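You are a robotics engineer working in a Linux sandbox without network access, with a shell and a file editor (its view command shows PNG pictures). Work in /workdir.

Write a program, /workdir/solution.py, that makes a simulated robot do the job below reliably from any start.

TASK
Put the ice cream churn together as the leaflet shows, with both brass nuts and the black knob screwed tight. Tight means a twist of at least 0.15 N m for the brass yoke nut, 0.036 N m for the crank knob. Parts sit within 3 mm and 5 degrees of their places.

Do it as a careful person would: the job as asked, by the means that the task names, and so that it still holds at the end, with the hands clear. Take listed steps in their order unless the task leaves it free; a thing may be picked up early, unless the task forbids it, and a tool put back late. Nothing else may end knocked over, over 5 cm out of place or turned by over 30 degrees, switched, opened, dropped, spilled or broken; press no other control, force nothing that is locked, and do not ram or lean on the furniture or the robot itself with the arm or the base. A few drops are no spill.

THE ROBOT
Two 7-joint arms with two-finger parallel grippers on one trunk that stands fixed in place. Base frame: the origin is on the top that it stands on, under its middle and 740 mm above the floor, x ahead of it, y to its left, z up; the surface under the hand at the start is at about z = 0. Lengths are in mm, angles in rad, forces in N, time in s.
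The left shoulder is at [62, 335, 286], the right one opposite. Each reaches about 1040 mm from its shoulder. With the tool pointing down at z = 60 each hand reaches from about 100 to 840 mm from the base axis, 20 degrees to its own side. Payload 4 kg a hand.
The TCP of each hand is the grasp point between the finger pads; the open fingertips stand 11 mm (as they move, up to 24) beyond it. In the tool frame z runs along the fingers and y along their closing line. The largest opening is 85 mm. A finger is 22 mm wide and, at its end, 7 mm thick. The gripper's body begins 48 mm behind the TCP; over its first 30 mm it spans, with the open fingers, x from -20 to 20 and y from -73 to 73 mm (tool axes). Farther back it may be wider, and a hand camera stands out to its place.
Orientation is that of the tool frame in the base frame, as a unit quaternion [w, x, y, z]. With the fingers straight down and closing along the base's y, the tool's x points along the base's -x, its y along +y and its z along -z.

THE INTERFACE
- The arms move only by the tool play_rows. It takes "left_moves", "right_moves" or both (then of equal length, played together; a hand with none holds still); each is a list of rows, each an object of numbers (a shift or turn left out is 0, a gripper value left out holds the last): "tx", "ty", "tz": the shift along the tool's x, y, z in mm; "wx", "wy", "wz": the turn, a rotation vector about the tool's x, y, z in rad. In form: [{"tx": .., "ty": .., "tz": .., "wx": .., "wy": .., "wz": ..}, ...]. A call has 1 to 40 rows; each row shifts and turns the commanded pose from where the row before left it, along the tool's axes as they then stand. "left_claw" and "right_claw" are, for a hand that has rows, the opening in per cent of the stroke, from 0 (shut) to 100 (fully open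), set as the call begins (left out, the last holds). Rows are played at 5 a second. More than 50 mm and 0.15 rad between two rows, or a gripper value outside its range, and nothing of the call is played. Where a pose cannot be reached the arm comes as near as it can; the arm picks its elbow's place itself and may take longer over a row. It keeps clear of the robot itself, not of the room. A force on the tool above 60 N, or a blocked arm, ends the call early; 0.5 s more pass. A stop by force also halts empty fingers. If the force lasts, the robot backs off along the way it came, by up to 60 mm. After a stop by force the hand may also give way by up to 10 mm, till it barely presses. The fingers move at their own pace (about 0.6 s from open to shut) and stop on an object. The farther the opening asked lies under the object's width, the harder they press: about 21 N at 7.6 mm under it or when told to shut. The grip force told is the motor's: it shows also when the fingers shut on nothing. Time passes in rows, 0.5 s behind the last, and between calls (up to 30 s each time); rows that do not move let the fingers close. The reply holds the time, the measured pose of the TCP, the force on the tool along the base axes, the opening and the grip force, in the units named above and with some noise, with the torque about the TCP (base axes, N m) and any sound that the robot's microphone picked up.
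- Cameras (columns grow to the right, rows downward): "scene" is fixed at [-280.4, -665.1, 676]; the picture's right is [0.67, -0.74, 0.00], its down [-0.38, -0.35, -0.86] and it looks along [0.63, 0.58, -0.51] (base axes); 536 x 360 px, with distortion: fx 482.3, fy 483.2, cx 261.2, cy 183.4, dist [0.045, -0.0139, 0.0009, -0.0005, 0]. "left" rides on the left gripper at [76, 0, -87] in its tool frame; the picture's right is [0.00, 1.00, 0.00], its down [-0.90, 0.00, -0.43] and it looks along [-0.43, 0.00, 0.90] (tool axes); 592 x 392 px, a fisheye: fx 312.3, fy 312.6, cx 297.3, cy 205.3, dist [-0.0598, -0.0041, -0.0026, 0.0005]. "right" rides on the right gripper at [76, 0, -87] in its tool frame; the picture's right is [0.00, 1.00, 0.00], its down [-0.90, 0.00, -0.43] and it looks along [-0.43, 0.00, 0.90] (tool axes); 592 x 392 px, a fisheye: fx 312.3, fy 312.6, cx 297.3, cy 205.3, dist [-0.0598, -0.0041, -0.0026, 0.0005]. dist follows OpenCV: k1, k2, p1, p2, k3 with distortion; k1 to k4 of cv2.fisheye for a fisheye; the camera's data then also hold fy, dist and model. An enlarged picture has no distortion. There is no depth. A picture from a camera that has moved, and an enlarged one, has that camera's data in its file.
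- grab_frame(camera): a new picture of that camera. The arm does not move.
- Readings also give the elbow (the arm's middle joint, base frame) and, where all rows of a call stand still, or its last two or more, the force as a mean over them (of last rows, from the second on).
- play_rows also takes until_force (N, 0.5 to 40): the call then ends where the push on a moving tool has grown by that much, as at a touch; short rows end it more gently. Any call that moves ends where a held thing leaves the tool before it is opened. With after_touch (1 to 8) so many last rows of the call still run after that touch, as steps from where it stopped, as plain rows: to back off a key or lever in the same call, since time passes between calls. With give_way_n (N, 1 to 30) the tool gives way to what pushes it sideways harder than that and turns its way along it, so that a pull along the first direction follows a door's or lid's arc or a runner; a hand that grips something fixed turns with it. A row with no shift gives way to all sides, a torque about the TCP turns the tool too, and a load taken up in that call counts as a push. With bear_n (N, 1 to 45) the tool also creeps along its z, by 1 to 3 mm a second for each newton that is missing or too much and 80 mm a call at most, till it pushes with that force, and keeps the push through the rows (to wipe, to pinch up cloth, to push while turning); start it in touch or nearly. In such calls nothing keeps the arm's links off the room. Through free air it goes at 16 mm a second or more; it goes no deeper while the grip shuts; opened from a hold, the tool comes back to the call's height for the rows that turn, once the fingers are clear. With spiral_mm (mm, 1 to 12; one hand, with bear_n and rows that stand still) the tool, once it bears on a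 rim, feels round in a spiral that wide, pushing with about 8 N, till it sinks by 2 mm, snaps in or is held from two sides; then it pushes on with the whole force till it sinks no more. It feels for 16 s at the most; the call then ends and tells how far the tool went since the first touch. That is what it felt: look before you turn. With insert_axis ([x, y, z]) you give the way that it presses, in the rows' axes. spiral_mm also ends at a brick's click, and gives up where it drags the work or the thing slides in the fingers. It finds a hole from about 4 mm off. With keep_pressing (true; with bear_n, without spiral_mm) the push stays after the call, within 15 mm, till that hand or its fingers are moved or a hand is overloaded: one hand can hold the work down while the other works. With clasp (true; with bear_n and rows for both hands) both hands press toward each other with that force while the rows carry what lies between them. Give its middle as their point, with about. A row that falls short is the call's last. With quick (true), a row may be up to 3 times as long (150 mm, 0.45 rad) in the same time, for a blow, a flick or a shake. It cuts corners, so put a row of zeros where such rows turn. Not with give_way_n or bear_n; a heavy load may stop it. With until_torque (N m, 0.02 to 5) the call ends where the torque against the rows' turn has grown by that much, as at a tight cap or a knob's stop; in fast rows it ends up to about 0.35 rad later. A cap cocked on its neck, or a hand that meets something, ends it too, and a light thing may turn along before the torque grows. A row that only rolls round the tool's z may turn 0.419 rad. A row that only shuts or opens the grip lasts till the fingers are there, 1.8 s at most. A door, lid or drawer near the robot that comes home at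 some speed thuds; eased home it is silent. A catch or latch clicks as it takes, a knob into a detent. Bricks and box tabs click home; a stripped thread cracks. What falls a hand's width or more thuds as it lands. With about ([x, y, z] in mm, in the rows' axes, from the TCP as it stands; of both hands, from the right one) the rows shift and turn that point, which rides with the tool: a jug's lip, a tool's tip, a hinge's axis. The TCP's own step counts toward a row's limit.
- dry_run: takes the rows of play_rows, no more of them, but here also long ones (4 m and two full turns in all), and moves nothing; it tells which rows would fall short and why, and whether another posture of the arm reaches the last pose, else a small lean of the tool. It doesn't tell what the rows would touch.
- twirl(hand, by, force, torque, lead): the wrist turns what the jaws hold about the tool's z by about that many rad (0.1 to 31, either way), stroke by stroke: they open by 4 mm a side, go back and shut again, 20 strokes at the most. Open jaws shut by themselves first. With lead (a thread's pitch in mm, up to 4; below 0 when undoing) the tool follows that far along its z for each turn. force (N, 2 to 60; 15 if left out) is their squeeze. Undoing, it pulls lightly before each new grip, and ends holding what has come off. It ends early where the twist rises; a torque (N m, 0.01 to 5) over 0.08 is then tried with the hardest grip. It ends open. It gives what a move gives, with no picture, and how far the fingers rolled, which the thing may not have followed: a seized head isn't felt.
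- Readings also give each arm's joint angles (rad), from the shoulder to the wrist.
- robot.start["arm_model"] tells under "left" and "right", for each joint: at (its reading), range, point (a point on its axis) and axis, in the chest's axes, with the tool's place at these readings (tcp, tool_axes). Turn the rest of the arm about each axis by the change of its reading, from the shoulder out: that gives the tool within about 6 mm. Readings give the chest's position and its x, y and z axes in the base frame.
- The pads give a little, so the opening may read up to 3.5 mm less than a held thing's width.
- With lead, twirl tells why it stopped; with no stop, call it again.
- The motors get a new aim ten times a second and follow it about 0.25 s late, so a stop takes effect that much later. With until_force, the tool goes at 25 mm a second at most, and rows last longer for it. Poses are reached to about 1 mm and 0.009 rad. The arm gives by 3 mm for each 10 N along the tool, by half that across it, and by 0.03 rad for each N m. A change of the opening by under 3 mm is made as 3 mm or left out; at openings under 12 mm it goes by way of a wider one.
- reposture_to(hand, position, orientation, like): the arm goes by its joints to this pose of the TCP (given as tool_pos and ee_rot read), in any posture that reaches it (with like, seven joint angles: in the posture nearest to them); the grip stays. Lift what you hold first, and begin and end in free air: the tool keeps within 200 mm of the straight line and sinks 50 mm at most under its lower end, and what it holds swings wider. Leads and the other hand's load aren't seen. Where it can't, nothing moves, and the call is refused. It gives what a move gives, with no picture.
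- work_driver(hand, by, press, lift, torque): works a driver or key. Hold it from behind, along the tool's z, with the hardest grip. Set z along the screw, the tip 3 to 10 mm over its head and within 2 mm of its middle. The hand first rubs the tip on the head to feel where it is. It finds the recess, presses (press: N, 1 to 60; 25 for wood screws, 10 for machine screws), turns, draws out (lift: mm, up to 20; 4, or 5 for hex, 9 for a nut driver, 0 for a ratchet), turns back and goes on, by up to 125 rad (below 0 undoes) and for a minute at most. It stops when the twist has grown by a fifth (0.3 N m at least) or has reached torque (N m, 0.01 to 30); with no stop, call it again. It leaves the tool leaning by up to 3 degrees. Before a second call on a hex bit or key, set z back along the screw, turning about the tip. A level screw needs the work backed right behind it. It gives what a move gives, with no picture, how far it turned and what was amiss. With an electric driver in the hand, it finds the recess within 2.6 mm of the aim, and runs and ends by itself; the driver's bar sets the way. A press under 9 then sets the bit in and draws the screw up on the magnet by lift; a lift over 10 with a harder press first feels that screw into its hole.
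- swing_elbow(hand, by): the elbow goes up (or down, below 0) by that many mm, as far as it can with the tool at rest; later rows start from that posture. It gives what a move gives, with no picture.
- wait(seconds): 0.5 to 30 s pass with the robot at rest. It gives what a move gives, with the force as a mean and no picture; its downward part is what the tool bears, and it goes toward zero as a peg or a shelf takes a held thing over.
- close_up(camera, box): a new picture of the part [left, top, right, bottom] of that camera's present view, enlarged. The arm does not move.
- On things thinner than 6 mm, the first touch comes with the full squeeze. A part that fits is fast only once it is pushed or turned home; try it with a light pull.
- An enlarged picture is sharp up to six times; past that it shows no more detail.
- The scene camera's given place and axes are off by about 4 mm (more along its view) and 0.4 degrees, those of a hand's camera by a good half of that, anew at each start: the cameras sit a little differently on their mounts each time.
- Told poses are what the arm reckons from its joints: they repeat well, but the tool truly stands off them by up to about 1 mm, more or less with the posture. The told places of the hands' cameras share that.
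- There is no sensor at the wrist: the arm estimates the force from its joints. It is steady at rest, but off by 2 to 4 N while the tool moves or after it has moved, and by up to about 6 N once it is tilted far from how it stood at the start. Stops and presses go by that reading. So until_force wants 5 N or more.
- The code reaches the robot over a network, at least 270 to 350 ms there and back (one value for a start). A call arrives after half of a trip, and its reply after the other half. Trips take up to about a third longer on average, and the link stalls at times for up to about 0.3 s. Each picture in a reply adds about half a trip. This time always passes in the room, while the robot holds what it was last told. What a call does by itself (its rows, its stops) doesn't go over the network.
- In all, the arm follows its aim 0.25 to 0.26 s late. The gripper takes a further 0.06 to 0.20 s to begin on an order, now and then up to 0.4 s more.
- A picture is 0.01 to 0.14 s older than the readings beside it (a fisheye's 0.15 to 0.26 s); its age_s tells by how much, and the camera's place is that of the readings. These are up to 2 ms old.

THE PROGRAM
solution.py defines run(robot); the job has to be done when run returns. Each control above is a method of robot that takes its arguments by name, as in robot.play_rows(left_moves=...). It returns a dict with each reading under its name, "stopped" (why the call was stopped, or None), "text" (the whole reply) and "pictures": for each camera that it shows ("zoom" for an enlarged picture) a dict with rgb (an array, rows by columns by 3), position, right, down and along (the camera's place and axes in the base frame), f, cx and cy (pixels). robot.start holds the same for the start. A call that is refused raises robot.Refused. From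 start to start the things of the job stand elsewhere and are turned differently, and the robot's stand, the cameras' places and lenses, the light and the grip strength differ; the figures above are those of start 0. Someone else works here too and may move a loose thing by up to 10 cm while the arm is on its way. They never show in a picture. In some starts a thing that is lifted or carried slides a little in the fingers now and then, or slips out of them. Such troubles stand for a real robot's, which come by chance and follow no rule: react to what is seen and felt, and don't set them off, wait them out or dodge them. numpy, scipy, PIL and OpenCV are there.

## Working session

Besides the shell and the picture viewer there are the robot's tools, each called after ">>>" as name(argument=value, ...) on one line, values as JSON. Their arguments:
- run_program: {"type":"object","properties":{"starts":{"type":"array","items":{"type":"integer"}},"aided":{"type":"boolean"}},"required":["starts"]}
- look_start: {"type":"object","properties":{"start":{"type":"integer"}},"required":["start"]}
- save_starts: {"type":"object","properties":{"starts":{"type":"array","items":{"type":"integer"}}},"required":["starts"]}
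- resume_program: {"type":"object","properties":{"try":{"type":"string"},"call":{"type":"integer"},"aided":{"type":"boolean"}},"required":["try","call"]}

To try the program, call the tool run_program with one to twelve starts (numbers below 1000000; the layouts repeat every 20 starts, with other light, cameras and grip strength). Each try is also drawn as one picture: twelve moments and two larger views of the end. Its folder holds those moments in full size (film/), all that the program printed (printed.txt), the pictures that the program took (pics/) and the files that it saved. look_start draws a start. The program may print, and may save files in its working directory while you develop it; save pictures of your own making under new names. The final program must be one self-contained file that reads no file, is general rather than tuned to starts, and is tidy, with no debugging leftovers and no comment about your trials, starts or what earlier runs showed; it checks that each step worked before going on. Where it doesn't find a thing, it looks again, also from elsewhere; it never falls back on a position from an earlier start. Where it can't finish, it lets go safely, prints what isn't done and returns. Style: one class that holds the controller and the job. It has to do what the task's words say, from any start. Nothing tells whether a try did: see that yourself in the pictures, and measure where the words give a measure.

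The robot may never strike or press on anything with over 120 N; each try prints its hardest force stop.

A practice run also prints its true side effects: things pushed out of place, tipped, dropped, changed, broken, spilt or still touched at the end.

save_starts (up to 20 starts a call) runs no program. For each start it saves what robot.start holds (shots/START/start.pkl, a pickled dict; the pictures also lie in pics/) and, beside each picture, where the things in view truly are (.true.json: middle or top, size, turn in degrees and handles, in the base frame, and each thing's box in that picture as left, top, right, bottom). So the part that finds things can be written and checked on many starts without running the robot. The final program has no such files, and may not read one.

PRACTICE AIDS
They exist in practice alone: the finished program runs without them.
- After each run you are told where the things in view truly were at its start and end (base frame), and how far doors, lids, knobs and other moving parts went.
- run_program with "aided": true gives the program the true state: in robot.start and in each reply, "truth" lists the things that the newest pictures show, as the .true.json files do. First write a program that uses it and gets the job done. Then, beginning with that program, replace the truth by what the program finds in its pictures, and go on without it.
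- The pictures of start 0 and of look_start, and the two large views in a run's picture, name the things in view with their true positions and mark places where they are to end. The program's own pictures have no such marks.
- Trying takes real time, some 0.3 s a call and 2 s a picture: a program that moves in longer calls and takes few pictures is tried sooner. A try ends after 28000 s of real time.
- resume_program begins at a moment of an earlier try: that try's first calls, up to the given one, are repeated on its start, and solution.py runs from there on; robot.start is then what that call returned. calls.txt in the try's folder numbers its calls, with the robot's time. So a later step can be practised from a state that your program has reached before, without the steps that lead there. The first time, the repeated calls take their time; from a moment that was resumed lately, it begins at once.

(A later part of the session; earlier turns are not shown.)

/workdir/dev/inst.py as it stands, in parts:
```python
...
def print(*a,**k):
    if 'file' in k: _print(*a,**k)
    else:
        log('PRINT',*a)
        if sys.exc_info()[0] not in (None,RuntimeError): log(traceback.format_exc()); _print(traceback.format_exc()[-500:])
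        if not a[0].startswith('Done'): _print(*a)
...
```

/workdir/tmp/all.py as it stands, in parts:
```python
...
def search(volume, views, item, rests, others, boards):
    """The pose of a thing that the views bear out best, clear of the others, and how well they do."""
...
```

```bash
cd /workdir; sed -n 25,50p runs/047_start63/log.txt | cut -c1-220; echo; sed -n 58,82p runs/047_start76/log.txt | cut -c1-220; echo; grep -h "reach \(left\|right\)" runs/04[07]_*/log.txt | grep pitch | sed 's/.*reach //' | awk '{print}' | python3 -c "
import sys,re
n=0;w=0
for l in sys.stdin:
    j=[float(x) for x in re.search(r'\[(.*)\]',l).group(1).split()]
    n+=1
    if abs(j[0])>1.8 or abs(j[2])>1.8: w+=1; print(l.strip()[:170])
print(n,w)
"
```

```text
[114 168s r319]   search knob (280.3,-109.0,9.3 l1.2 h1) 1.05 err[ 0.5 -0.8 -0.2] ttilt0 tyaw-88.0 3s
[114 168s r332]   search first nut (292.2,-47.5,9.9 l3.0 h0) 0.96 err[ 0.8 -0.3  0.4] ttilt0 tyaw-111.0 4s
[114 168s r342]   search second nut (268.5,257.4,8.8 l1.5 h-0) 0.92 err[ 0.3  1.3 -0.7] ttilt0 tyaw-139.0 4s
[114 168s r342] PRINT Done: find the parts.
[114 168s r342] STEP 2 mount ('can',)
[114 168s r342] locate can
[135 229s r367]  measure -> can (482.0,445.6,29.2 l90.1 h99) 0.73 err[-0.3  0.9  0.2] ttilt90 tyaw96.0
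[140 240s r372]  contrast 0.070
[140 240s r372] in_place -> can False (221.1,274.2,29.2 l90.1 h87)
[140 240s r372] pick can
[144 261s r383]  reach left (496.4,422.2,72.0 l150.0 h-174) pitch -90 direct False open 74 w 58 [-2.3 -1.3 -1.7  1.8 -0.9  1.1 -2.4]
[149 267s r389] pick -> False w 57.1 ag 0.69
[149 267s r389] set_down
[150 267s r390]  dry left hand would fall short: row 16, 17, 18 (row 16: joint 1, 7 at its end (1 is at the shoulder); short by 50.0 mm and 0.0 rad; another posture of the arm reaches the last pose)
[155 286s r400]  reach left (231.5,570.9,67.0 l150.0 h-84) [-3.1 -1.4 -1.5  1.9 -0.9  1.5 -3. ]
[157 287s r403]  look_in_hand -> change 2.6 score 0.59 first 0.58 (225.5,557.8,54.3 l90.3 h-171) err[0.1 0.6 0.1] ttilt90 tyaw-175.0 w 57.1
[158 289s r404]  REACH ['left hand out of reach, approached as far as the arm can: row 1 (row 1: joint 1 at its end (1 is at the shoulder); short by 9.0 mm and 0.052 rad)']
[158 289s r404]  !! set_down the left arm stopped short: out of reach
[158 289s r404]     best agreement 0.59
[158 289s r404] PRINT Setback: the left arm stopped short: out of reach.
[158 289s r404] insert can
[158 289s r404]  reach NO PLAN None
[158 289s r404]  set_down
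[159 289s r405]   dry left hand would fall short: row 5, 6 (row 5: joint 1, 7 at its end (1 is at the shoulder); short by 34.0 mm and 0.0 rad; another posture of the arm reaches the last pose)
[160 289s r405]   dry left hand would fall short: row 19, 20, 21 (row 19: joint 1, 7 at its end (1 is at the shoulder); short by 62.0 mm and 0.0 rad; another posture of the arm reaches the last pose)
[161 289s r405]   dry left hand would fall short: row 6, 7, 8 (row 6: joint 1, 7 at its end (1 is at the shoulder); short by 47.0 mm and 0.122 rad; another posture of the arm reaches the last pose)

[229 402s r468] locate dasher
[248 431s r485]  measure -> dasher (271.6,62.4,18.2 l0.1 h31) 0.52 err[-0.3 -0.5 -0.3] ttilt0 tyaw-61.0
[248 431s r485] in_place -> dasher True (-0.0,1.0,18.2 l0.1 h-55)
[248 431s r485] PRINT Done: mount the dasher.
[248 431s r485] STEP 4 mount ('cover',)
[248 431s r485] locate cover
[266 461s r503]  measure -> cover (265.1,325.8,9.0 l0.0 h1) 0.75 err[ 0.1 -0.2  0. ] ttilt0 tyaw-126.0
[266 461s r503] in_place -> cover False (262.0,28.8,9.0 l0.0 h-85)
[266 461s r503] pick cover
[270 483s r516]  reach left (279.9,327.0,80.9 l165.0 h-175) pitch 15 direct True open 40 w 24 [ 2.2 -1.2  1.5  2.3  1.   1.4  1.7]
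[275 489s r519] pick -> True w 24.1 ag 0.89
[275 489s r519] insert cover
[276 489s r519]  dry left hand would fall short: row 8 (row 8: joint 1 at its end (1 is at the shoulder); short by 5.0 mm and 0.0 rad; another posture of the arm reaches the last pose)
[277 489s r520]  dry left hand would fall short: row 15, 16, 17, 18, 19, 20, 21, 22, 23 (row 15: joint 1, 7 at its end (1 is at the shoulder); short by 3.0 mm and 0.07 rad; another posture of the arm reaches the last pos
[282 500s r525]  reach left (278.3,63.7,241.0 l165.0 h-177) [ 2.9 -0.8  1.6  1.8  0.5  1.4  1.6]
[286 504s r528]   REACH ['left hand out of reach, approached as far as the arm can: row 2 (row 2: joint 1 at its end (1 is at the shoulder); short by 7.0 mm and 0.0 rad)']
[286 504s r528]   !! sight_seat the left arm stopped short: out of reach
[286 504s r528] PRINT Setback: the left arm stopped short: out of reach.
[286 504s r528] insert cover
[287 504s r528]  dry left hand would fall short: row 7 (row 7: joint 1 at its end (1 is at the shoulder); short by 6.0 mm and 0.0 rad; another posture of the arm reaches the last pose)
[288 504s r529]  dry left hand would fall short: row 15, 16, 17, 18, 19, 20, 21, 22, 23 (row 15: joint 1, 7 at its end (1 is at the shoulder); short by 0.0 mm and 0.279 rad; another posture of the arm reaches the last po
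[289 504s r529]  dry left hand would fall short: row 8 (row 8: joint 1 at its end (1 is at the shoulder); short by 6.0 mm and 0.0 rad; another posture of the arm reaches the last pose)
[290 504s r529]  dry left hand would fall short: row 15, 16, 17, 18, 19, 20, 21, 22, 23, 24 (row 15: joint 1, 7 at its end (1 is at the shoulder); short by 1.0 mm and 0.297 rad; another posture of the arm reaches the las
[291 504s r529]  dry left hand would fall short: row 8 (row 8: joint 1 at its end (1 is at the shoulder); short by 6.0 mm and 0.0 rad; another posture of the arm reaches the last pose)
[292 504s r530]  dry left hand would fall short: row 16, 17, 18, 19, 20, 21, 22, 23, 24 (row 16: joint 1, 7 at its end (1 is at the shoulder); short by 1.0 mm and 0.279 rad; another posture of the arm reaches the last po

left (263.5,408.1,81.7 l165.0 h-155) pitch 15 direct True open 40 w 24 [ 1.9 -0.8  2.   2.3  0.8  0.9  2.2]
left (285.9,274.3,66.5 l150.0 h-133) pitch 30 direct True open 43 w 27.2 [ 2.2 -0.9  2.1  2.2  0.5  0.8  1.9]
left (496.4,422.2,72.0 l150.0 h-174) pitch -90 direct False open 74 w 58 [-2.3 -1.3 -1.7  1.8 -0.9  1.1 -2.4]
left (286.0,274.3,66.5 l150.0 h-136) pitch 30 direct True open 43 w 27.2 [ 2.2 -0.9  2.1  2.2  0.5  0.8  1.9]
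left (279.9,327.0,80.9 l165.0 h-175) pitch 15 direct True open 40 w 24 [ 2.2 -1.2  1.5  2.3  1.   1.4  1.7]
117 5
```

```bash
cd /workdir; cat src/a_geom.py src/b_parts.py
```

```text
"""Puts the ice cream churn together: can, dasher, cover, yoke, nuts, crank, knob.

Every part is known by its shape. The hand cameras find it by matching that shape's edges, on the
table, in the fingers and on the churn. Poses are 4 x 4 matrices, in mm and rad.
"""
import heapq
from functools import cache
from itertools import product
from types import SimpleNamespace as Record

import cv2
import numpy as np
from scipy.ndimage import maximum_filter
from scipy.spatial import ConvexHull, cKDTree
from scipy.spatial.transform import Rotation

HANDS = ("left", "right")
X, Y, Z = np.eye(3)
DEG = np.pi / 180


# ---------------------------------------------------------------- poses

def shift(x, y=None, z=None):
    pose = np.eye(4)
    pose[:3, 3] = x if y is None else (x, y, z)
    return pose


def turn(vector, about=(0, 0, 0)):
    pose = np.eye(4)
    pose[:3, :3] = Rotation.from_rotvec(vector).as_matrix()
    pose[:3, 3] = about - pose[:3, :3] @ about
    return pose


def frame(x, y, z, origin):
    pose = np.eye(4)
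    pose[:3] = np.c_[x, y, z, origin]
    return pose


def inverse(pose):
    back = np.eye(4)
    back[:3, :3] = pose[:3, :3].T
    back[:3, 3] = -pose[:3, :3].T @ pose[:3, 3]
    return back


def apply(pose, points):
    return np.asarray(points, float) @ pose[:3, :3].T + pose[:3, 3]


def rotvec(pose):
    return Rotation.from_matrix(pose[:3, :3]).as_rotvec()


def norm(vectors):
    return np.linalg.norm(vectors, axis=-1)


def unit(vectors):
    return vectors / (norm(vectors)[..., None] + 1e-12)


def wrap(angle, period=2 * np.pi):
    return (angle + period / 2) % period - period / 2


def heading(pose):
    return np.arctan2(pose[1, 0], pose[0, 0])


def lean(pose):
    return np.arccos(np.clip(pose[2, 2], -1, 1))


def angle_between(a, b):
    return np.arccos(np.clip((np.sum(a[:3, :3] * b[:3, :3]) - 1) / 2, -1, 1))


def swing_between(a, b):
    """The least turn that takes one direction into another, as a rotation vector."""
    return unit(np.cross(a, b)) * np.arctan2(norm(np.cross(a, b)), a @ b)


def compass(angle):
    return np.array([np.cos(angle), np.sin(angle), 0.0])


def upright(origin, yaw=0.0):
    return shift(origin) @ turn(Z * yaw)


def pointing_down(origin, yaw=0.0, pitch=0.0):
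    """A tool pose: at yaw 0 the camera is on the robot's side; pitch raises the camera."""
    return upright(origin, yaw) @ turn(Y * (np.pi + pitch))


# ---------------------------------------------------------------- shapes

def solid(corners, creases=True, seen=True):
    """The convex hull of corners, with its edges as rows: two ends, two face normals, sharpness."""
    corners = np.asarray(corners, float)
    hull = ConvexHull(corners)
    faces = hull.equations
    edges = []
    for face, others in enumerate(hull.neighbors if seen else ()):
        for k, other in enumerate(others):
            flat = faces[face, :3] @ faces[other, :3]
            if other > face and flat < 0.99999:
                ends = corners[np.delete(hull.simplices[face], k)].ravel()
                edges.append([*ends, *faces[face, :3], *faces[other, :3], creases and flat < 0.85])
    return Record(edges=edges, planes=np.unique(faces.round(4), axis=0),
                  triangles=corners[hull.simplices])


def block(xs, ys, zs, **options):
    return solid(list(product(xs, ys, zs)), **options)


def circle(radius, z, x=0.0, sides=40):
    angles = np.arange(sides) * 2 * np.pi / sides
    radius = radius / np.cos(np.pi / sides)
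    return np.c_[x + radius * np.cos(angles), radius * np.sin(angles), np.full(sides, float(z))]


def lathe(profile, x=0.0, sides=40, **options):
    return solid(np.vstack([circle(r, z, x, sides) for r, z in profile]), **options)


def mark(corners, normal=Z):
    """A closed line on a face, such as the mouth of a hole."""
    corners = np.asarray(corners, float)
    edges = [[*a, *b, *normal, *normal, True] for a, b in zip(corners, np.roll(corners, -1, 0))]
    return Record(edges=edges, planes=None, triangles=np.zeros((0, 3, 3)))


def square(half, z):
    return [(half, half, z), (-half, half, z), (-half, -half, z), (half, -half, z)]


def shape(pieces, spacing=2.0, grain=5.0):
    """Joins solids and marks: samples along their edges, and a cloud of points on their faces."""
    edges = np.array([edge for piece in pieces for edge in piece.edges], float).reshape(-1, 13)
    spans = edges[:, 3:6] - edges[:, :3]
    counts = np.ceil(norm(spans) / spacing).astype(int)
    row = np.repeat(np.arange(len(edges)), counts)
    along = (np.arange(len(row)) - np.repeat(np.cumsum(counts) - counts, counts) + 0.5) / counts[row]
    solids = [piece for piece in pieces if piece.planes is not None]
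    triangles = np.vstack([piece.triangles for piece in solids])
    cloud = []
    for triangle in triangles:
        n = int(np.ceil(norm(triangle - np.roll(triangle, 1, 0)).max() / grain))
        i, j = np.triu_indices(n + 1)
        cloud.append(np.c_[i, j - i, n - j] @ triangle / n)
    cloud = np.vstack(cloud)
    cloud = cloud[np.unique(np.floor(cloud / grain), axis=0, return_index=True)[1]]
    corners = np.unique(triangles.reshape(-1, 3), axis=0)
    centre = (corners.min(0) + corners.max(0)) / 2
    return Record(points=edges[row, :3] + along[:, None] * spans[row], tangents=unit(spans)[row],
                  normals=edges[row, 6:12].reshape(-1, 2, 3), sharp=edges[row, 12] > 0,
                  lengths=(norm(spans) / counts)[row], solids=[bounded(piece) for piece in solids],
                  cloud=cloud, corners=corners, centre=centre, radius=norm(corners - centre).max())


def bounded(piece):
    corners = piece.triangles.reshape(-1, 3)
    centre = (corners.min(0) + corners.max(0)) / 2
    return Record(planes=piece.planes, corners=np.unique(corners, axis=0), centre=centre,
                  radius=norm(corners - centre).max())


def hidden(solids, points, eye, margin):
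    """Which points are hidden from the eye by the solids, each grown by margin."""
    rays = eye - points
    ways = unit(rays)
    result = np.zeros(len(points), bool)
    for body in solids:
        near = norm(np.cross(body.centre - points, ways)) < body.radius + abs(margin)
        near = np.flatnonzero(near & ~result)
        if len(near):
            outside = points[near] @ body.planes[:, :3].T + body.planes[:, 3] - margin
            rate = rays[near] @ body.planes[:, :3].T + 1e-9
            reach = -outside / rate
            enter = np.where(rate < 0, reach, 0).max(1)
            leave = np.where(rate > 0, reach, 1).min(1)
            result[near] = np.maximum(enter, 0) < np.minimum(leave, 1)
    return result


def fingertip(opening):
    """How far the fingertips stand beyond the TCP."""
    return 23.6 - 57.2 + np.sqrt(57.2 ** 2 - (opening / 2 - 5.3) ** 2)


def hand_boxes(opening):
    """The hand as boxes (low corner, high corner) in the tool frame; y is mirrored. Pads first."""
    half, tip = opening / 2, fingertip(opening)
    return np.array([
        [(-11, half, tip - 38), (11, half + 7.5, tip)],
        [(-8, half + 7, tip - 40), (8, half + 14.5, tip - 6.5)],
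        [(-18, half + 1, tip - 60), (18, half + 17, tip - 36.5)],
        [(-15, half + 10, tip - 70), (15, half + 35, tip - 43)],
        [(-20, 0, -96), (20, 62 + 0.16 * opening, -48)],
        [(-40, 0, -300), (40, 42, -92)],
        [(40, 0, -126), (100, 16, -84)],
        [(-54, 0, -122), (-40, 16, -84)],
        [(40, 0, -170), (74, 49, -142)],
        [(-60, 0, -370), (60, 65, -260)]], float)


# ---------------------------------------------------------------- pictures

def project(view, points):
    """Pixels of points given in the base frame."""
    x, y, z = ((points - view.pose[:3, 3]) @ view.pose[:3, :3]).T
    if view.fisheye is None:
        scale = 1 / np.maximum(z, 1.0)
    else:
        radius = np.hypot(x, y) + 1e-9
        angle = np.arctan2(radius, z)
        bent = np.minimum(angle, 1.2) ** 2
        scale = angle * np.polyval([*view.fisheye[::-1], 1], bent) / radius
    return np.stack([x * scale, y * scale], -1) * view.focal + view.middle


def sample(image, pixels):
    pixels = pixels.astype(np.float32)
    return cv2.remap(image, pixels[..., 0], pixels[..., 1], cv2.INTER_LINEAR,
                     borderMode=cv2.BORDER_REPLICATE)


def in_picture(view, pixels, border=6):
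    rows, columns = view.image.shape[:2]
    inside = (pixels > border).all(-1) & (pixels < (columns - border, rows - border)).all(-1)
    if view.fisheye is not None:
        inside &= norm(pixels - view.middle) < 0.92 * view.focal[0]
    return inside


# ---------------------------------------------------------------- the things

STUD_X, STUD_TOP, LUG_TOP = 88.1, 144.0, 124.0
FOOT, BAR_TOP, YOKE_TOP = 5.5, 26.6, 35.0
DASHER_TOP, CRANK_REACH, BOARD_TOP = 165.0, 56.1, 9.0
BOARDS, NUTS = ("first board", "second board"), ("first nut", "second nut")


def pail_shape():
    pieces = [mark(circle(radius, z, sides=60))
              for radius, z in ((74.1, 122), (65, 122), (40.1, 33.6), (36.9, 33.6), (63.7, 0))]
    for k in range(20):
        pieces.append(solid([(radius * np.cos(angle), radius * np.sin(angle), z)
                             for angle in np.array([k - 0.02, k + 1.02]) * np.pi / 10
                             for radius, z in ((73.6, 122), (66.5, 122), (63.7, 0), (54, 0))], seen=False))
    pieces.append(lathe([(55, 0), (55, 13.5)], sides=16, seen=False))
    for side in (-1, 1):
        pieces += [block((side * 70.3, side * 100.9), (-12.8, 12.8), (109, LUG_TOP), creases=False),
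                   lathe([(3, LUG_TOP), (3, 143), (2, STUD_TOP)], side * STUD_X, 24, creases=False)]
    return shape(pieces, 3.0)


def stud_shape():
    return shape([lathe([(3, LUG_TOP + FOOT), (3, 143), (2, STUD_TOP)], sides=24, creases=False)], 0.7)


def robot_shape(shoulders):
    """The robot's trunk and the arms' pillars, which hand and load have to keep clear of."""
    pieces = [lathe([(50, 0), (50, 70)], sides=12), block((-118, 86), (-34, 34), (70, 104)),
              solid(np.vstack([circle(20, 100, sides=12), circle(28, 600, -135, 12)]))]
    pieces += [solid(np.vstack([circle(58, z, sides=12) for z in (0, height + 60)]) + (x, y, 0))
               for x, y, height in shoulders]
    return shape(pieces, 500, 15)


def can_shape():
    return shape([lathe([(27.5, 0), (29, 1.5), (29, 108)]), mark(circle(27, 108))], 2.5)


def shaft_pieces(start):
    return [lathe([(4.45, start), (4.45, 140.6), (3.5, 141.6)], sides=24, creases=False),
            block((-2.9, 2.9), (-2.9, 2.9), (141.6, 153.2)),
            lathe([(2.5, 153.2), (2.5, 164), (1.6, DASHER_TOP)], sides=24, creases=False)]


def dasher_shape():
    pieces = shaft_pieces(0)
    for side in (-1, 1):
        bars = [((side * 18.1, side * 24.65), (-1.8, 1.8), (2.3, 84.9))]
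        bars += [((side * 4, side * 18.1), (-1.4, 1.4), z) for z in ((0, 6.6), (38.5, 45.8), (77.7, 84.5))]
        for out, across, z in bars:
            pieces += [block(out, across, z, creases=False), block(across, out, z, creases=False)]
    return shape(pieces, 1.2, 4.0)


def cover_shape():
    return shape([lathe([(23.5, 0), (25.7, 3), (25.7, 5.9)], creases=False),
                  lathe([(29.6, 5.9), (29.6, 8.9), (12, 12.9)]), lathe([(12, 12.9), (12, 24)]),
                  mark(circle(5.25, 24, sides=24)), mark(circle(5.25, 0, sides=24), -Z)], 2.0, 3.0)


def yoke_shape():
    pieces = [lathe([(25.85, 20.9), (25.85, 31.8), (10, YOKE_TOP)], creases=False),
              mark(circle(5.05, YOKE_TOP, sides=24))]
    for side in (-1, 1):
        pieces += [block((side * 69.9, side * 101), (-14, 14), (0, FOOT)),
                   block((side * 63.3, side * 69.9), (-14, 14), (0, 24.6), creases=False),
                   block((side * 15, side * 69.6), (-14, 14), (19, BAR_TOP)),
                   mark(circle(3.95, FOOT, side * STUD_X, 24))]
    return shape(pieces, 2.5, 4.0)


def nut_shape():
    return shape([lathe([(12, 4.4), (13.7, 6.3), (13.7, 14.2), (12, 17)], creases=False),
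                  lathe([(7.4, 0), (7.4, 4.4)], sides=24), mark(circle(12, 17)), mark(circle(12.6, 4.4), -Z),
                  mark(circle(3.35, 17, sides=24)), mark(circle(3.35, 0, sides=24), -Z)], 1.5, 3.0)


def crank_shape():
    handle = [(5.5, 6.9), (8.9, 14.4), (10.3, 32.3), (7.45, 40.8), (6.2, 42)]
    return shape([lathe([(11.7, 0), (11.7, 12.2)]), block((10, 66), (-5.4, 5.4), (0, 6.9)),
                  lathe(handle, CRANK_REACH, 24, creases=False),
                  mark(square(3.17, 12.2)), mark(square(3.17, 0), -Z)], 1.5, 3.0)


def knob_shape():
    head = [(11.6, 15), (12.8, 16.6), (12.8, 24.5), (11.7, 26.4), (6, 29)]
    return shape([lathe([(8.8, 0), (8.8, 15)], sides=32), lathe(head, sides=32, creases=False),
                  mark(circle(2.8, 0, sides=24), -Z)], 1.5, 3.0)


def board_shape():
    return shape([block((-110, 110), (-100, 100), (0, BOARD_TOP))], 6.0, 6.0)


def leaflet_shape():
    slope = np.array([0.5, 0, 0.866])
    face = np.cross(Y, -slope)
    pieces = [solid([s * slope + y * Y + x * X for s in (0, 305) for y in (-210, 210) for x in (0, 4)]),
              block((4, 193), (-210, 210), (0, 4), seen=False),
              solid([(x, y, z) for x, z in ((5, 0), (150, 0), (150, 250)) for y in (-205, 205)], seen=False)]
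    for low, high, width in ((4, 93, 203), (93, 182, 101.5), (182, 271, 101.5), (93, 271, 203), (4, 271, 0.1)):
        corners = ((low, -width), (low, width), (high, width), (high, -width))
        pieces.append(mark([s * slope + y * Y + 0.3 * face for s, y in corners], face))
    return shape(pieces, 8.0, 8.0)


def rounded(half_x, half_y, radius, z):
    ring = circle(radius, z, sides=28) @ turn(Z * np.pi / 28)[:3, :3]
    return ring + np.sign(ring) * (half_x - radius, half_y - radius, 0)


def basket_shape():
    laundry = np.vstack([rounded(90, 75, 40, 45), rounded(50, 45, 40, 110)])
    return shape([solid(np.vstack([rounded(117, 97, 24, 0), rounded(122.5, 102.5, 28, 45)])),
                  mark(rounded(119, 99, 25, 45)), solid(laundry, seen=False)], 6.0, 5.0)


def thing(body, period, rests=((0, 0),), grips=(), steady=0, colour=None):
    """period: the turn after which it looks the same, 0 if round. rests: its tilts and rolls on the table.
    grips: where the fingers may hold it. steady: the tilt from which it falls back upright. Angles in degrees."""
    poses = []
    for (tilt, roll), ground in product(rests, (0, BOARD_TOP) if grips else (0,)):
        poses.append(resting(body, turn(Y * tilt * DEG) @ turn(Z * roll * DEG), ground))
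    return Record(body=body, period=period * DEG, rests=poses, grips=grips, steady=steady * DEG, colour=colour,
                  pose=None, ruled_out=[], dead_ends=[])


def grip(width, low, high, at=(0, 0, 0), crosswise=False, ways=None, last=False):
    """A stretch from low to high along a part's z, or crosswise along its x, through the point `at`.
    ways: the closing directions allowed, if not all. last: whether the part can be mounted in this grip."""
    return Record(width=width, low=low, high=high, axes=shift(at) @ turn(Y * crosswise * np.pi / 2),
                  ways=ways, last=last, crosswise=crosswise)


def resting(body, pose, ground=0.0):
    """The pose shifted so that the shape's middle is over the origin and its foot on the ground."""
    middle = apply(pose, body.centre)
    return shift(-middle[0], -middle[1], ground - apply(pose, body.corners)[:, 2].min()) @ pose


def catalogue():
    """All things on the table, in the order in which they are looked for."""
    leaning = ((0, 0), (90, 45), (90, 0), (40, 0), (40, 45), (60, 0), (60, 45))
    askew = [(15, roll) for roll in range(0, 360, 60)]
    things = {"pail": thing(pail_shape(), 180), "leaflet": thing(leaflet_shape(), 360),
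              "basket": thing(basket_shape(), 180)}
    things.update({name: thing(board_shape(), 180) for name in BOARDS})
    faces, flanks = (0, 180), (90, 270)
    things.update(
        yoke=thing(yoke_shape(), 180, ((0, 0), (180, 0), (60, 90), (14, 90)), [
            grip(49.5, 20.9, 31.8, ways=flanks, last=True), grip(28, -55, 55, (0, 0, 23), True, flanks),
            grip(51.5, 27.5, 32, ways=faces)], 24),
        can=thing(can_shape(), 0, ((0, 0), (90, 0)), [grip(58, 76, 108, last=True), grip(58, 4, 76)]),
        dasher=thing(dasher_shape(), 90, leaning, [
            grip(8.9, 120, 141, last=True), grip(8.9, 98, 120), grip(49.3, 10, 80, ways=faces + flanks),
            grip(37.4, 10, 80, ways=(45, 135, 225, 315))]),
        cover=thing(cover_shape(), 0, ((0, 0), (180, 0), (14, 0), (139, 0)), [
            grip(24, 12.9, 24, last=True), grip(59, 5, 10), grip(24, -8, 8, (0, 0, 12), True, faces)], 50),
        crank=thing(crank_shape(), 360, ((0, 0), (85, 90), (85, -90), (153, 180), *askew), [
            grip(23.6, 0, 12.2, ways=flanks, last=True), grip(20, 16, 36, (CRANK_REACH, 0, 0)),
            grip(12.2, -7, 7, (0, 0, 6.1), True, faces), grip(6.9, 20, 38, (0, 0, 3.5), True, faces),
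            grip(10.8, 20, 38, (0, 0, 3.5), True, flanks)], 24),
        knob=thing(knob_shape(), 0, ((0, 0), (180, 0), (78, 0), (98, 0)), [
            grip(25.6, 16.6, 24.5, last=True), grip(29, -4, 4, (0, 0, 14.5), True, faces)], 12, "black"))
    for name in NUTS:
        things[name] = thing(nut_shape(), 0, ((0, 0), (180, 0), (45, 0), (90, 0)), [
            grip(27.2, 6.3, 14.2, last=True), grip(17, -5, 5, (0, 0, 8.5), True, faces)], 16, "brass")
    return things
```

```bash
cd /workdir; cat src/c_fit.py src/cs_search.py; cat dev/sub.py
```

```text
# ---------------------------------------------------------------- fitting a shape to pictures

def visible_edges(body, pose, view, blockers=()):
    """Indices of the edge samples of a shape at this pose that the view should show."""
    eye = apply(inverse(pose), view.pose[:3, 3])
    front = np.einsum("nkj,nj->nk", body.normals, eye - body.points) > 0
    index = np.flatnonzero((front[:, 0] != front[:, 1]) | (body.sharp & front[:, 0]))
    index = index[in_picture(view, project(view, apply(pose, body.points[index])))]
    index = index[~hidden(body.solids, body.points[index], eye, -0.15)]
    for other, where, margin in (*blockers, *view.blockers):
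        back = inverse(where)
        points = apply(back @ pose, body.points[index])
        index = index[~hidden(other.solids, points, apply(back, view.pose[:3, 3]), margin)]
    return index


def match_edges(body, pose, view, index, reach):
    """For each edge sample, the picture's best edge within about reach mm across it.

    Gives the sample, the direction in which it should move, by how much, how clear the edge is
    (0 to 1), and the size of a pixel there.
    """
    points = apply(pose, body.points[index])
    pixels = project(view, points)
    slopes = np.stack([project(view, points + 0.1 * axis) - pixels for axis in (X, Y, Z)], -1) / 0.1
    along = np.einsum("nij,nj->ni", slopes, body.tangents[index] @ pose[:3, :3].T)
    across = unit(along)[:, ::-1] * (1, -1)
    ways = np.einsum("ni,nij->nj", across, slopes)
    pixel = 1 / norm(ways)
    spread = np.maximum(reach / pixel, 1.2)
    steps = np.arange(-(half := int(min(2.5 * spread.max(), 60)) + 2), half + 1)
    grid = pixels[:, None] + steps[:, None] * across[:, None]
    aside = 1.5 * unit(along)[:, None]
    before, middle, after = (sample(view.image, grid + k * aside) for k in (-1, 0, 1))
    rise = norm(np.gradient(before + middle + after, axis=1)) / 3
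    sideways = norm(after - before) / 3
    clear = rise ** 2 / (rise ** 2 + 4 * sideways ** 2 + view.noise ** 2)
    peak = (rise >= np.roll(rise, 1, 1)) & (rise > np.roll(rise, -1, 1))
    peak[:, [0, -1]] = False
    merit = peak * clear * rise ** 0.3 * np.exp(-0.5 * (steps / spread[:, None]) ** 2)
    best = np.clip(merit.argmax(1), 1, len(steps) - 2)
    row = np.arange(len(index))
    a, b, c = (rise[row, best + k] for k in (-1, 0, 1))
    offset = steps[best] + np.clip((a - c) / (2 * (a - 2 * b + c) - 1e-6), -0.5, 0.5)
    return Record(points=points, ways=unit(ways), gap=offset * pixel, pixel=pixel,
                  clear=clear[row, best] * peak[row, best] * sample(view.trust, grid[None, row, best])[0],
                  length=body.lengths[index] * norm(along) * pixel)


def edge_terms(found, centre, reach):
    """Least-squares rows of matched edges for a turn about centre and a shift, with weights."""
    rows = np.c_[np.cross(found.points - centre, found.ways), found.ways]
    slack = np.maximum(reach, 1.2 * found.pixel)
    weights = found.clear * found.length / (1 + (found.gap / slack) ** 2) ** 2
    return rows, weights * 12 / (found.length.sum() + 20) / (0.4 * slack) ** 2


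def agreement(body, pose, views, blockers=(), slack=0.3):
    """The share of the shape's visible edges that the views show, and their length in mm."""
    shown = total = 0.0
    for view in views:
        index = visible_edges(body, pose, view, blockers)
        if len(index):
            found = match_edges(body, pose, view, index, slack)
            close = np.exp(-0.5 * (found.gap / np.maximum(slack, found.pixel)) ** 2)
            shown += found.length @ (found.clear * close)
            total += found.length.sum()
    return shown / (total + 20), total


def evidence(body, pose, views, blockers):
    """The length of a shape's edges that the views show, beyond what chance would give."""
    share, length = agreement(body, pose, views, blockers)
    return (share - 0.25) * length


def fit(body, start, views, doubt, blockers=(), reaches=(3, 2, 1.2, 0.7, 0.4, 0.25), prior=None):
    """Refines a pose. doubt: how far it may be from the prior, as turns and shifts (6) or as the
    inverse of their covariance (6 x 6), in the base frame about the shape's middle."""
    pose, prior = start, start if prior is None else prior
    stiffness = np.diag(np.asarray(doubt, float) ** -2) if np.ndim(doubt) == 1 else doubt
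    for k, reach in enumerate(reaches):
        if k % 2 == 0:
            seen = [(view, visible_edges(body, pose, view, blockers)) for view in views]
        for _ in range(2):
            centre = apply(pose, body.centre)
            away = np.r_[rotvec(pose @ inverse(prior)), centre - apply(prior, body.centre)]
            matrix, vector = stiffness.copy(), -stiffness @ away
            for view, index in seen:
                if len(index):
                    found = match_edges(body, pose, view, index, reach)
                    rows, weights = edge_terms(found, centre, reach)
                    matrix += rows.T * weights @ rows
                    vector += rows.T * weights @ found.gap
            step = np.linalg.solve(matrix, vector)
            pose = shift(step[3:]) @ turn(step[:3], centre) @ pose
    return pose


def best_fit(body, starts, views, doubt, blockers):
    """The pose that fits best, refined from each of the starts, and its agreement."""
    poses = [fit(body, start, views, doubt, blockers) for start in starts]
    scores = [agreement(body, pose, views, blockers)[0] for pose in poses]
    return poses[np.argmax(scores)], max(scores)


def doubt_about(axes, doubts, centre):
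    """For fit: doubts given as turns about and shifts along the axes of a pose."""
    back = axes[:3, :3].T
    lever = np.cross(axes[:3, 3] - centre, np.eye(3))
    change = np.block([[back, np.zeros((3, 3))], [back @ lever, back]])
    return change.T / np.square(doubts) @ change


def contrast(view, points, blockers):
    """How uneven the picture is at the points; 0 if most of them are hidden."""
    count = len(points)
    for body, pose, margin in (*blockers, *view.blockers):
        back = inverse(pose)
        points = points[~hidden(body.solids, apply(back, points), apply(back, view.pose[:3, 3]), margin + 4)]
    if len(points) < count / 2:
        return 0.0
    shades = sample(view.image, project(view, points)[None]).mean(-1)
    return shades.std() / shades.mean()


def make_view(picture, pose, blockers=()):
    """A picture prepared for matching, taken from the camera pose given."""
    raw = picture["rgb"].astype(np.float32)
    image = cv2.GaussianBlur(raw, (0, 0), 0.9)
    grain = np.median(norm(np.gradient(image[::3], axis=1)[:, ::3]))
    fisheye = picture["dist"] if picture.get("model") == "fisheye" else None
    return Record(image=image, pose=pose, fisheye=fisheye, noise=float(np.clip(2.0 * grain, 1.5, 4)),
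                  focal=np.array([picture["f"], picture.get("fy", picture["f"])]),
                  middle=np.array([picture["cx"], picture["cy"]]), blockers=list(blockers),
                  trust=np.ones(image.shape[:2], np.float32))


def told_pose(picture):
    axes = np.c_[picture["right"], picture["down"], picture["along"]]
    return frame(*Rotation.from_matrix(axes).as_matrix().T, picture["position"])


def calibrate(body, start, views):
    """Finds how a camera truly sits on its mount, and the pose of a thing that stands on the table,
    from views of that thing from all round."""
    pose, offset = start, np.eye(4)
    stiffness = np.diag(np.array([1e-3, 1e-3, 0.1, 10, 10, 0.1, 0.004, 0.004, 0.004, 2, 2, 3]) ** -2)
    for reach in (4, 4, 3, 3, 2, 2, 1.2, 1.2, 0.7, 0.7, 0.5, 0.4, 0.4):
        away = np.r_[rotvec(pose @ inverse(start)), pose[:3, 3] - start[:3, 3], rotvec(offset), offset[:3, 3]]
        matrix, vector = stiffness.copy(), -stiffness @ away
        for view in views:
            view.pose = view.told @ offset
            found = match_edges(body, pose, view, visible_edges(body, pose, view), reach)
            rows, weights = edge_terms(found, pose[:3, 3], reach)
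            axes, eye = view.pose[:3, :3], view.pose[:3, 3]
            rows = np.c_[rows, -np.cross(found.points - eye, found.ways) @ axes, -found.ways @ axes]
            matrix += 4 * rows.T * weights @ rows
            vector += 4 * rows.T * weights @ found.gap
        step = np.linalg.solve(matrix, vector)
        pose = shift(step[3:6]) @ turn(step[:3], pose[:3, 3]) @ pose
        offset = offset @ shift(step[9:]) @ turn(step[6:9])
    for view in views:
        view.pose = view.told @ offset
    return pose, offset


# ---------------------------------------------------------------- searching the table

CELL, LEVEL, WAYS = 2.0, 4.0, 8


def changes(view, earlier):
    """A copy of a view in which only that counts which the nearest of the earlier views did not show."""
    before = min(earlier, key=lambda other: norm(other.pose[:3, 3] - view.pose[:3, 3]))
    rows, columns = view.trust.shape
    rays = (np.mgrid[:columns, :rows].T - view.middle) / view.focal @ view.pose[:3, :2].T + view.pose[:3, 2]
    points = view.pose[:3, 3] - rays * view.pose[2, 3] / np.minimum(rays[..., 2:], -0.01)
    pixels = project(before, points.reshape(-1, 3)).reshape(rows, columns, 2)
    new, old = np.log(view.image + 15), np.log(sample(before.image, pixels) + 15)
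    old += np.median((new - old)[::5, ::5], axis=(0, 1))
    gap = np.maximum(new - cv2.dilate(old, None), cv2.erode(old, None) - new).max(-1)
    changed = (gap > 0.1) | ~in_picture(before, pixels)
    return Record(**{**vars(view), "trust": cv2.dilate(changed.astype(np.float32), np.ones((9, 9)))})


def table_edges(view, half=320):
    """The view's edges laid on the table's plane round the camera, one map for each direction,
    and a last map that tells how much each cell counts."""
    eye = view.pose[:3, 3]
    steps = np.arange(-half, half + 1.0)
    x, y = np.meshgrid(steps, steps, indexing="ij")
    points = np.stack([eye[0] + x, eye[1] + y, 0 * x], -1)
    pixels = project(view, points.reshape(-1, 3)).reshape(*x.shape, 2)
    flat = sample(view.image, pixels)
    dx, dy = np.gradient(flat, axis=(0, 1))
    double = ((dx + 1j * dy) ** 2).sum(-1)
    rise, angle = np.sqrt(np.abs(double)), np.angle(double) / 2
    here, across = np.stack([y, x], -1) + half, np.stack([np.sin(angle), np.cos(angle)], -1)
    ridge = (rise >= sample(rise, here + across)) & (rise >= sample(rise, here - across))
    clear = ridge * sample(view.trust, pixels) * rise ** 2 / (rise ** 2 + view.noise ** 2)
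    weight = np.exp(-(x ** 2 + y ** 2) / (0.45 * eye[2]) ** 2) * in_picture(view, pixels)
    for body, pose, _ in view.blockers:
        back = inverse(pose)
        free = ~hidden(body.solids, apply(back, points[::8, ::8].reshape(-1, 3)), apply(back, eye), 2)
        weight *= cv2.resize(free.reshape(x[::8, ::8].shape).astype(float), x.shape)
    maps = []
    for way in range(WAYS):
        fits = clear * np.maximum(np.cos(2 * (angle - way * np.pi / WAYS)), 0) ** 3
        fits = cv2.GaussianBlur(cv2.dilate(fits.astype(np.float32), np.ones((3, 3))), (0, 0), 1.0)
        maps.append((fits - 0.8 * cv2.GaussianBlur(fits, (0, 0), 6)) * weight)
    return np.array([*maps, weight], np.float32)[:, ::2, ::2].copy()


def edge_volume(views, top=170):
    """Edge strength by height, direction and place: where the views agree there is a real edge."""
    eyes = np.array([view.pose[:3, 3] for view in views])
    low = eyes[:, :2].min(0) - 260
    rows, columns = np.ceil((eyes[:, :2].max(0) + 280 - low) / CELL).astype(int)
    maps = [table_edges(view) for view in views]
    levels = []
    for z in np.arange(0, top, LEVEL):
        total = np.zeros((WAYS + 1, rows, columns), np.float32)
        for eye, layers in zip(eyes, maps):
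            scale = 1 - z / eye[2]
            row, column = (eye[:2] - low) / CELL - scale * (len(layers[0]) // 2)
            warp = np.array([[scale, 0, column], [0, scale, row]])
            total += [cv2.warpAffine(layer, warp, (columns, rows)) for layer in layers]
        levels.append((100 * total[:-1] / (total[-1] + 0.25)).astype(np.int8))
    return Record(levels=levels, low=low)


def template(body, pose, count=80):
    """Evenly spread samples of the level edges that a shape shows from above, and their normals' angles."""
    eye = apply(inverse(pose), (0, 0, 700))
    front = np.einsum("nkj,nj->nk", body.normals, eye - body.points) > 0
    points, tangents = apply(pose, body.points), body.tangents @ pose[:3, :3].T
    shown = (front[:, 0] != front[:, 1]) | (body.sharp & front[:, 0])
    shown &= ~hidden(body.solids, body.points, eye, -0.15) & (points[:, 2] < 165)
    lengths = np.cumsum(shown * body.lengths * norm(tangents[:, :2]) ** 3)
    index = np.searchsorted(lengths, (np.arange(count) + 0.5) / count * lengths[-1])
    return points[index], np.arctan2(-tangents[index, 0], tangents[index, 1])


def proposals(volume, item, rests, count):
    """The likeliest (strength, pose) of a thing on the table: its rests, turned and shifted all over."""
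    rows, columns = volume.levels[0].shape[1:]
    found = []
    for rest in rests:
        points, angles = template(item.body, rest)
        levels = np.clip(np.round(points[:, 2] / LEVEL).astype(int), 0, len(volume.levels) - 1)
        sweep = item.period if abs(rest[2, 2]) > 0.999 else 2 * np.pi
        turns = max(1, int(sweep * min(norm(points[:, :2]).max(), 200) / 4))
        best, best_yaw = np.zeros((rows, columns), np.int16), np.zeros((rows, columns), np.float32)
        for yaw in np.linspace(0, sweep, turns, endpoint=False):
            cells = np.round(apply(turn(Z * yaw), points)[:, :2] / CELL).astype(int)
            ways = np.round((angles + yaw) / np.pi * WAYS).astype(int) % WAYS
            score = np.zeros_like(best)
            for level, way, (i, j) in zip(levels, ways, cells):
                layer = volume.levels[level][way, max(i, 0):rows + min(i, 0), max(j, 0):columns + min(j, 0)]
                score[max(-i, 0):rows - max(i, 0), max(-j, 0):columns - max(j, 0)] += layer
            best_yaw[score > best] = yaw
            np.maximum(best, score, out=best)
        for i, j in zip(*np.nonzero((best == maximum_filter(best, 9)) & (best > best.max() * 0.4))):
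            place = volume.low + np.array([i, j]) * CELL
            found.append((best[i, j] / 100 / len(points), upright((*place, 0), best_yaw[i, j]) @ rest))
    return sorted(found, key=lambda entry: -entry[0])[:count]


def overlap(body, pose, others):
    """The share of a shape's surface that lies in or on other shapes."""
    points = apply(pose, body.cloud[::len(body.cloud) // 150 + 1])
    inside = np.zeros(len(points), bool)
    for other, where, _ in others:
        if norm(apply(where, other.centre) - apply(pose, body.centre)) < other.radius + body.radius:
            local = apply(inverse(where), points)
            for piece in other.solids:
                inside |= (local @ piece.planes[:, :3].T + piece.planes[:, 3]).max(1) < 1.5
    return inside.mean()


def alike(body, pose, other):
    """Whether a shape lies in about the same place and the same way up at both poses."""
    return norm(apply(pose, body.centre) - apply(other, body.centre)) < 8 and pose[:3, 2] @ other[:3, 2] > 0.9


def colour_of(body, pose, views):
    """Tells "black" if the middle of a thing is far darker than the rest, "brass" if it lacks blue."""
    points = apply(pose, 0.3 * body.centre + 0.7 * body.cloud[::len(body.cloud) // 60 + 1])
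    shades = [np.median(sample(view.image, project(view, points)[None])[0], axis=0)
              / np.median(view.image[::9, ::9].max(-1)) for view in views]
    red, _, blue = np.transpose(shades)
    return "black" if np.median(red) < 0.45 else "brass" if (blue / red).min() < 0.42 else None


def with_lugs(pose, views):
    """A pose of the pail, turned if the views show its red lugs elsewhere."""
    lugs = [(x, y, LUG_TOP) for x in (-97, -79, 79, 97) for y in range(-12, 13, 3)]
    poses = [pose @ turn(Z * spin * DEG) for spin in range(180)]
    points = np.array([apply(turned, lugs) for turned in poses])
    redness = np.zeros(len(poses))
    for view in views:
        pixels = project(view, points.reshape(-1, 3)).reshape(len(poses), -1, 2)
        red, green, _ = np.moveaxis(sample(view.image, pixels), -1, 0)
        redness += (in_picture(view, pixels) & (red > 1.6 * green + 10)).mean(1)
    return poses[redness.argmax()] if redness.max() > 1.3 * redness[0] + 0.3 else pose


def tumbles(item):
    """Attitudes all round, in which a fallen part may lean on something."""
    poses = []
    for tilt in np.arange(20, 180, 20) * DEG:
        count = max(1, round(item.period * np.sin(tilt) / 0.42))
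        poses += [resting(item.body, turn(Y * tilt) @ turn(Z * item.period * k / count), 3) for k in range(count)]
    return poses


def other_ways_up(item, pose):
    """Poses in the same place for which a part could be mistaken."""
    poses = [pose @ turn(X * np.pi, item.body.centre)]
    place = apply(pose, item.body.centre) * (1, 1, 0)
    for rest in () if item.period else item.rests:
        poses += [upright(place, yaw * DEG) @ rest for yaw in range(0, 360 if abs(rest[2, 2]) < 0.999 else 1, 45)]
    return poses


def search(volume, views, item, rests, others, boards):
    """The pose of a thing that the views bear out best, clear of the others, and how well they do."""
    body = item.body
    doubt = (0.15, 0.15, 0.15, 4, 4, 5) if item.grips else (0.002, 0.002, 0.1, 3, 3, 0.5)
    best, best_score, tried = None, 0.0, []
    for strength, pose in proposals(volume, item, rests, 40 * len(rests) + 200):
        middle = apply(pose, body.centre)
        if len(tried) > 12 + len(rests) or sum(norm(middle - place) < 25 for place in tried) > 5:
            continue
        if overlap(body, pose, others) > 0.3 or any(alike(body, pose, other) for other in item.ruled_out):
            continue
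        tried.append(middle)
        near = sorted(views, key=lambda view: norm(view.pose[:2, 3] - middle[:2]))
        near = [view for view in near if len(visible_edges(body, pose, view, others)) > 12]
        near = near[:4 if item.grips else 6]
        if len(near) < 2:
            continue
        pose = fit(body, pose, near, doubt, others)
        corners = apply(pose, body.corners)
        foot = (corners[:, 2] - ground(boards, corners, -4)).min()
        share, length = agreement(body, pose, near, others)
        score = (strength + share) * min(1, 1.15 - 3 * overlap(body, pose, others)) * (1 if -5 < foot < 14 else 0.5)
        score *= min(1, 1.5 * length / agreement(body, pose, near)[1])
        if item.colour and colour_of(body, pose, near) != item.colour:
            score *= 0.7
        if score > best_score:
            best, best_score = pose, score
    return best, best_score


def sub(p,a,b,n=1):
    p='/workdir/src/'+p if '/' not in p else p
    s=open(p).read(); assert s.count(a)>=1,(p,a)
    assert n==0 or s.count(a)==1,('multiple',p,a)
    open(p,'w').write(s.replace(a,b))
def between_(p,a,b,new):
    "replace from start of a up to start of b"
    p='/workdir/src/'+p if '/' not in p else p
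    s=open(p).read(); assert s.count(a)==1,(s.count(a),a); i=s.index(a); j=s.index(b,i+1) if b else len(s)
    open(p,'w').write(s[:i]+new+s[j:])
```

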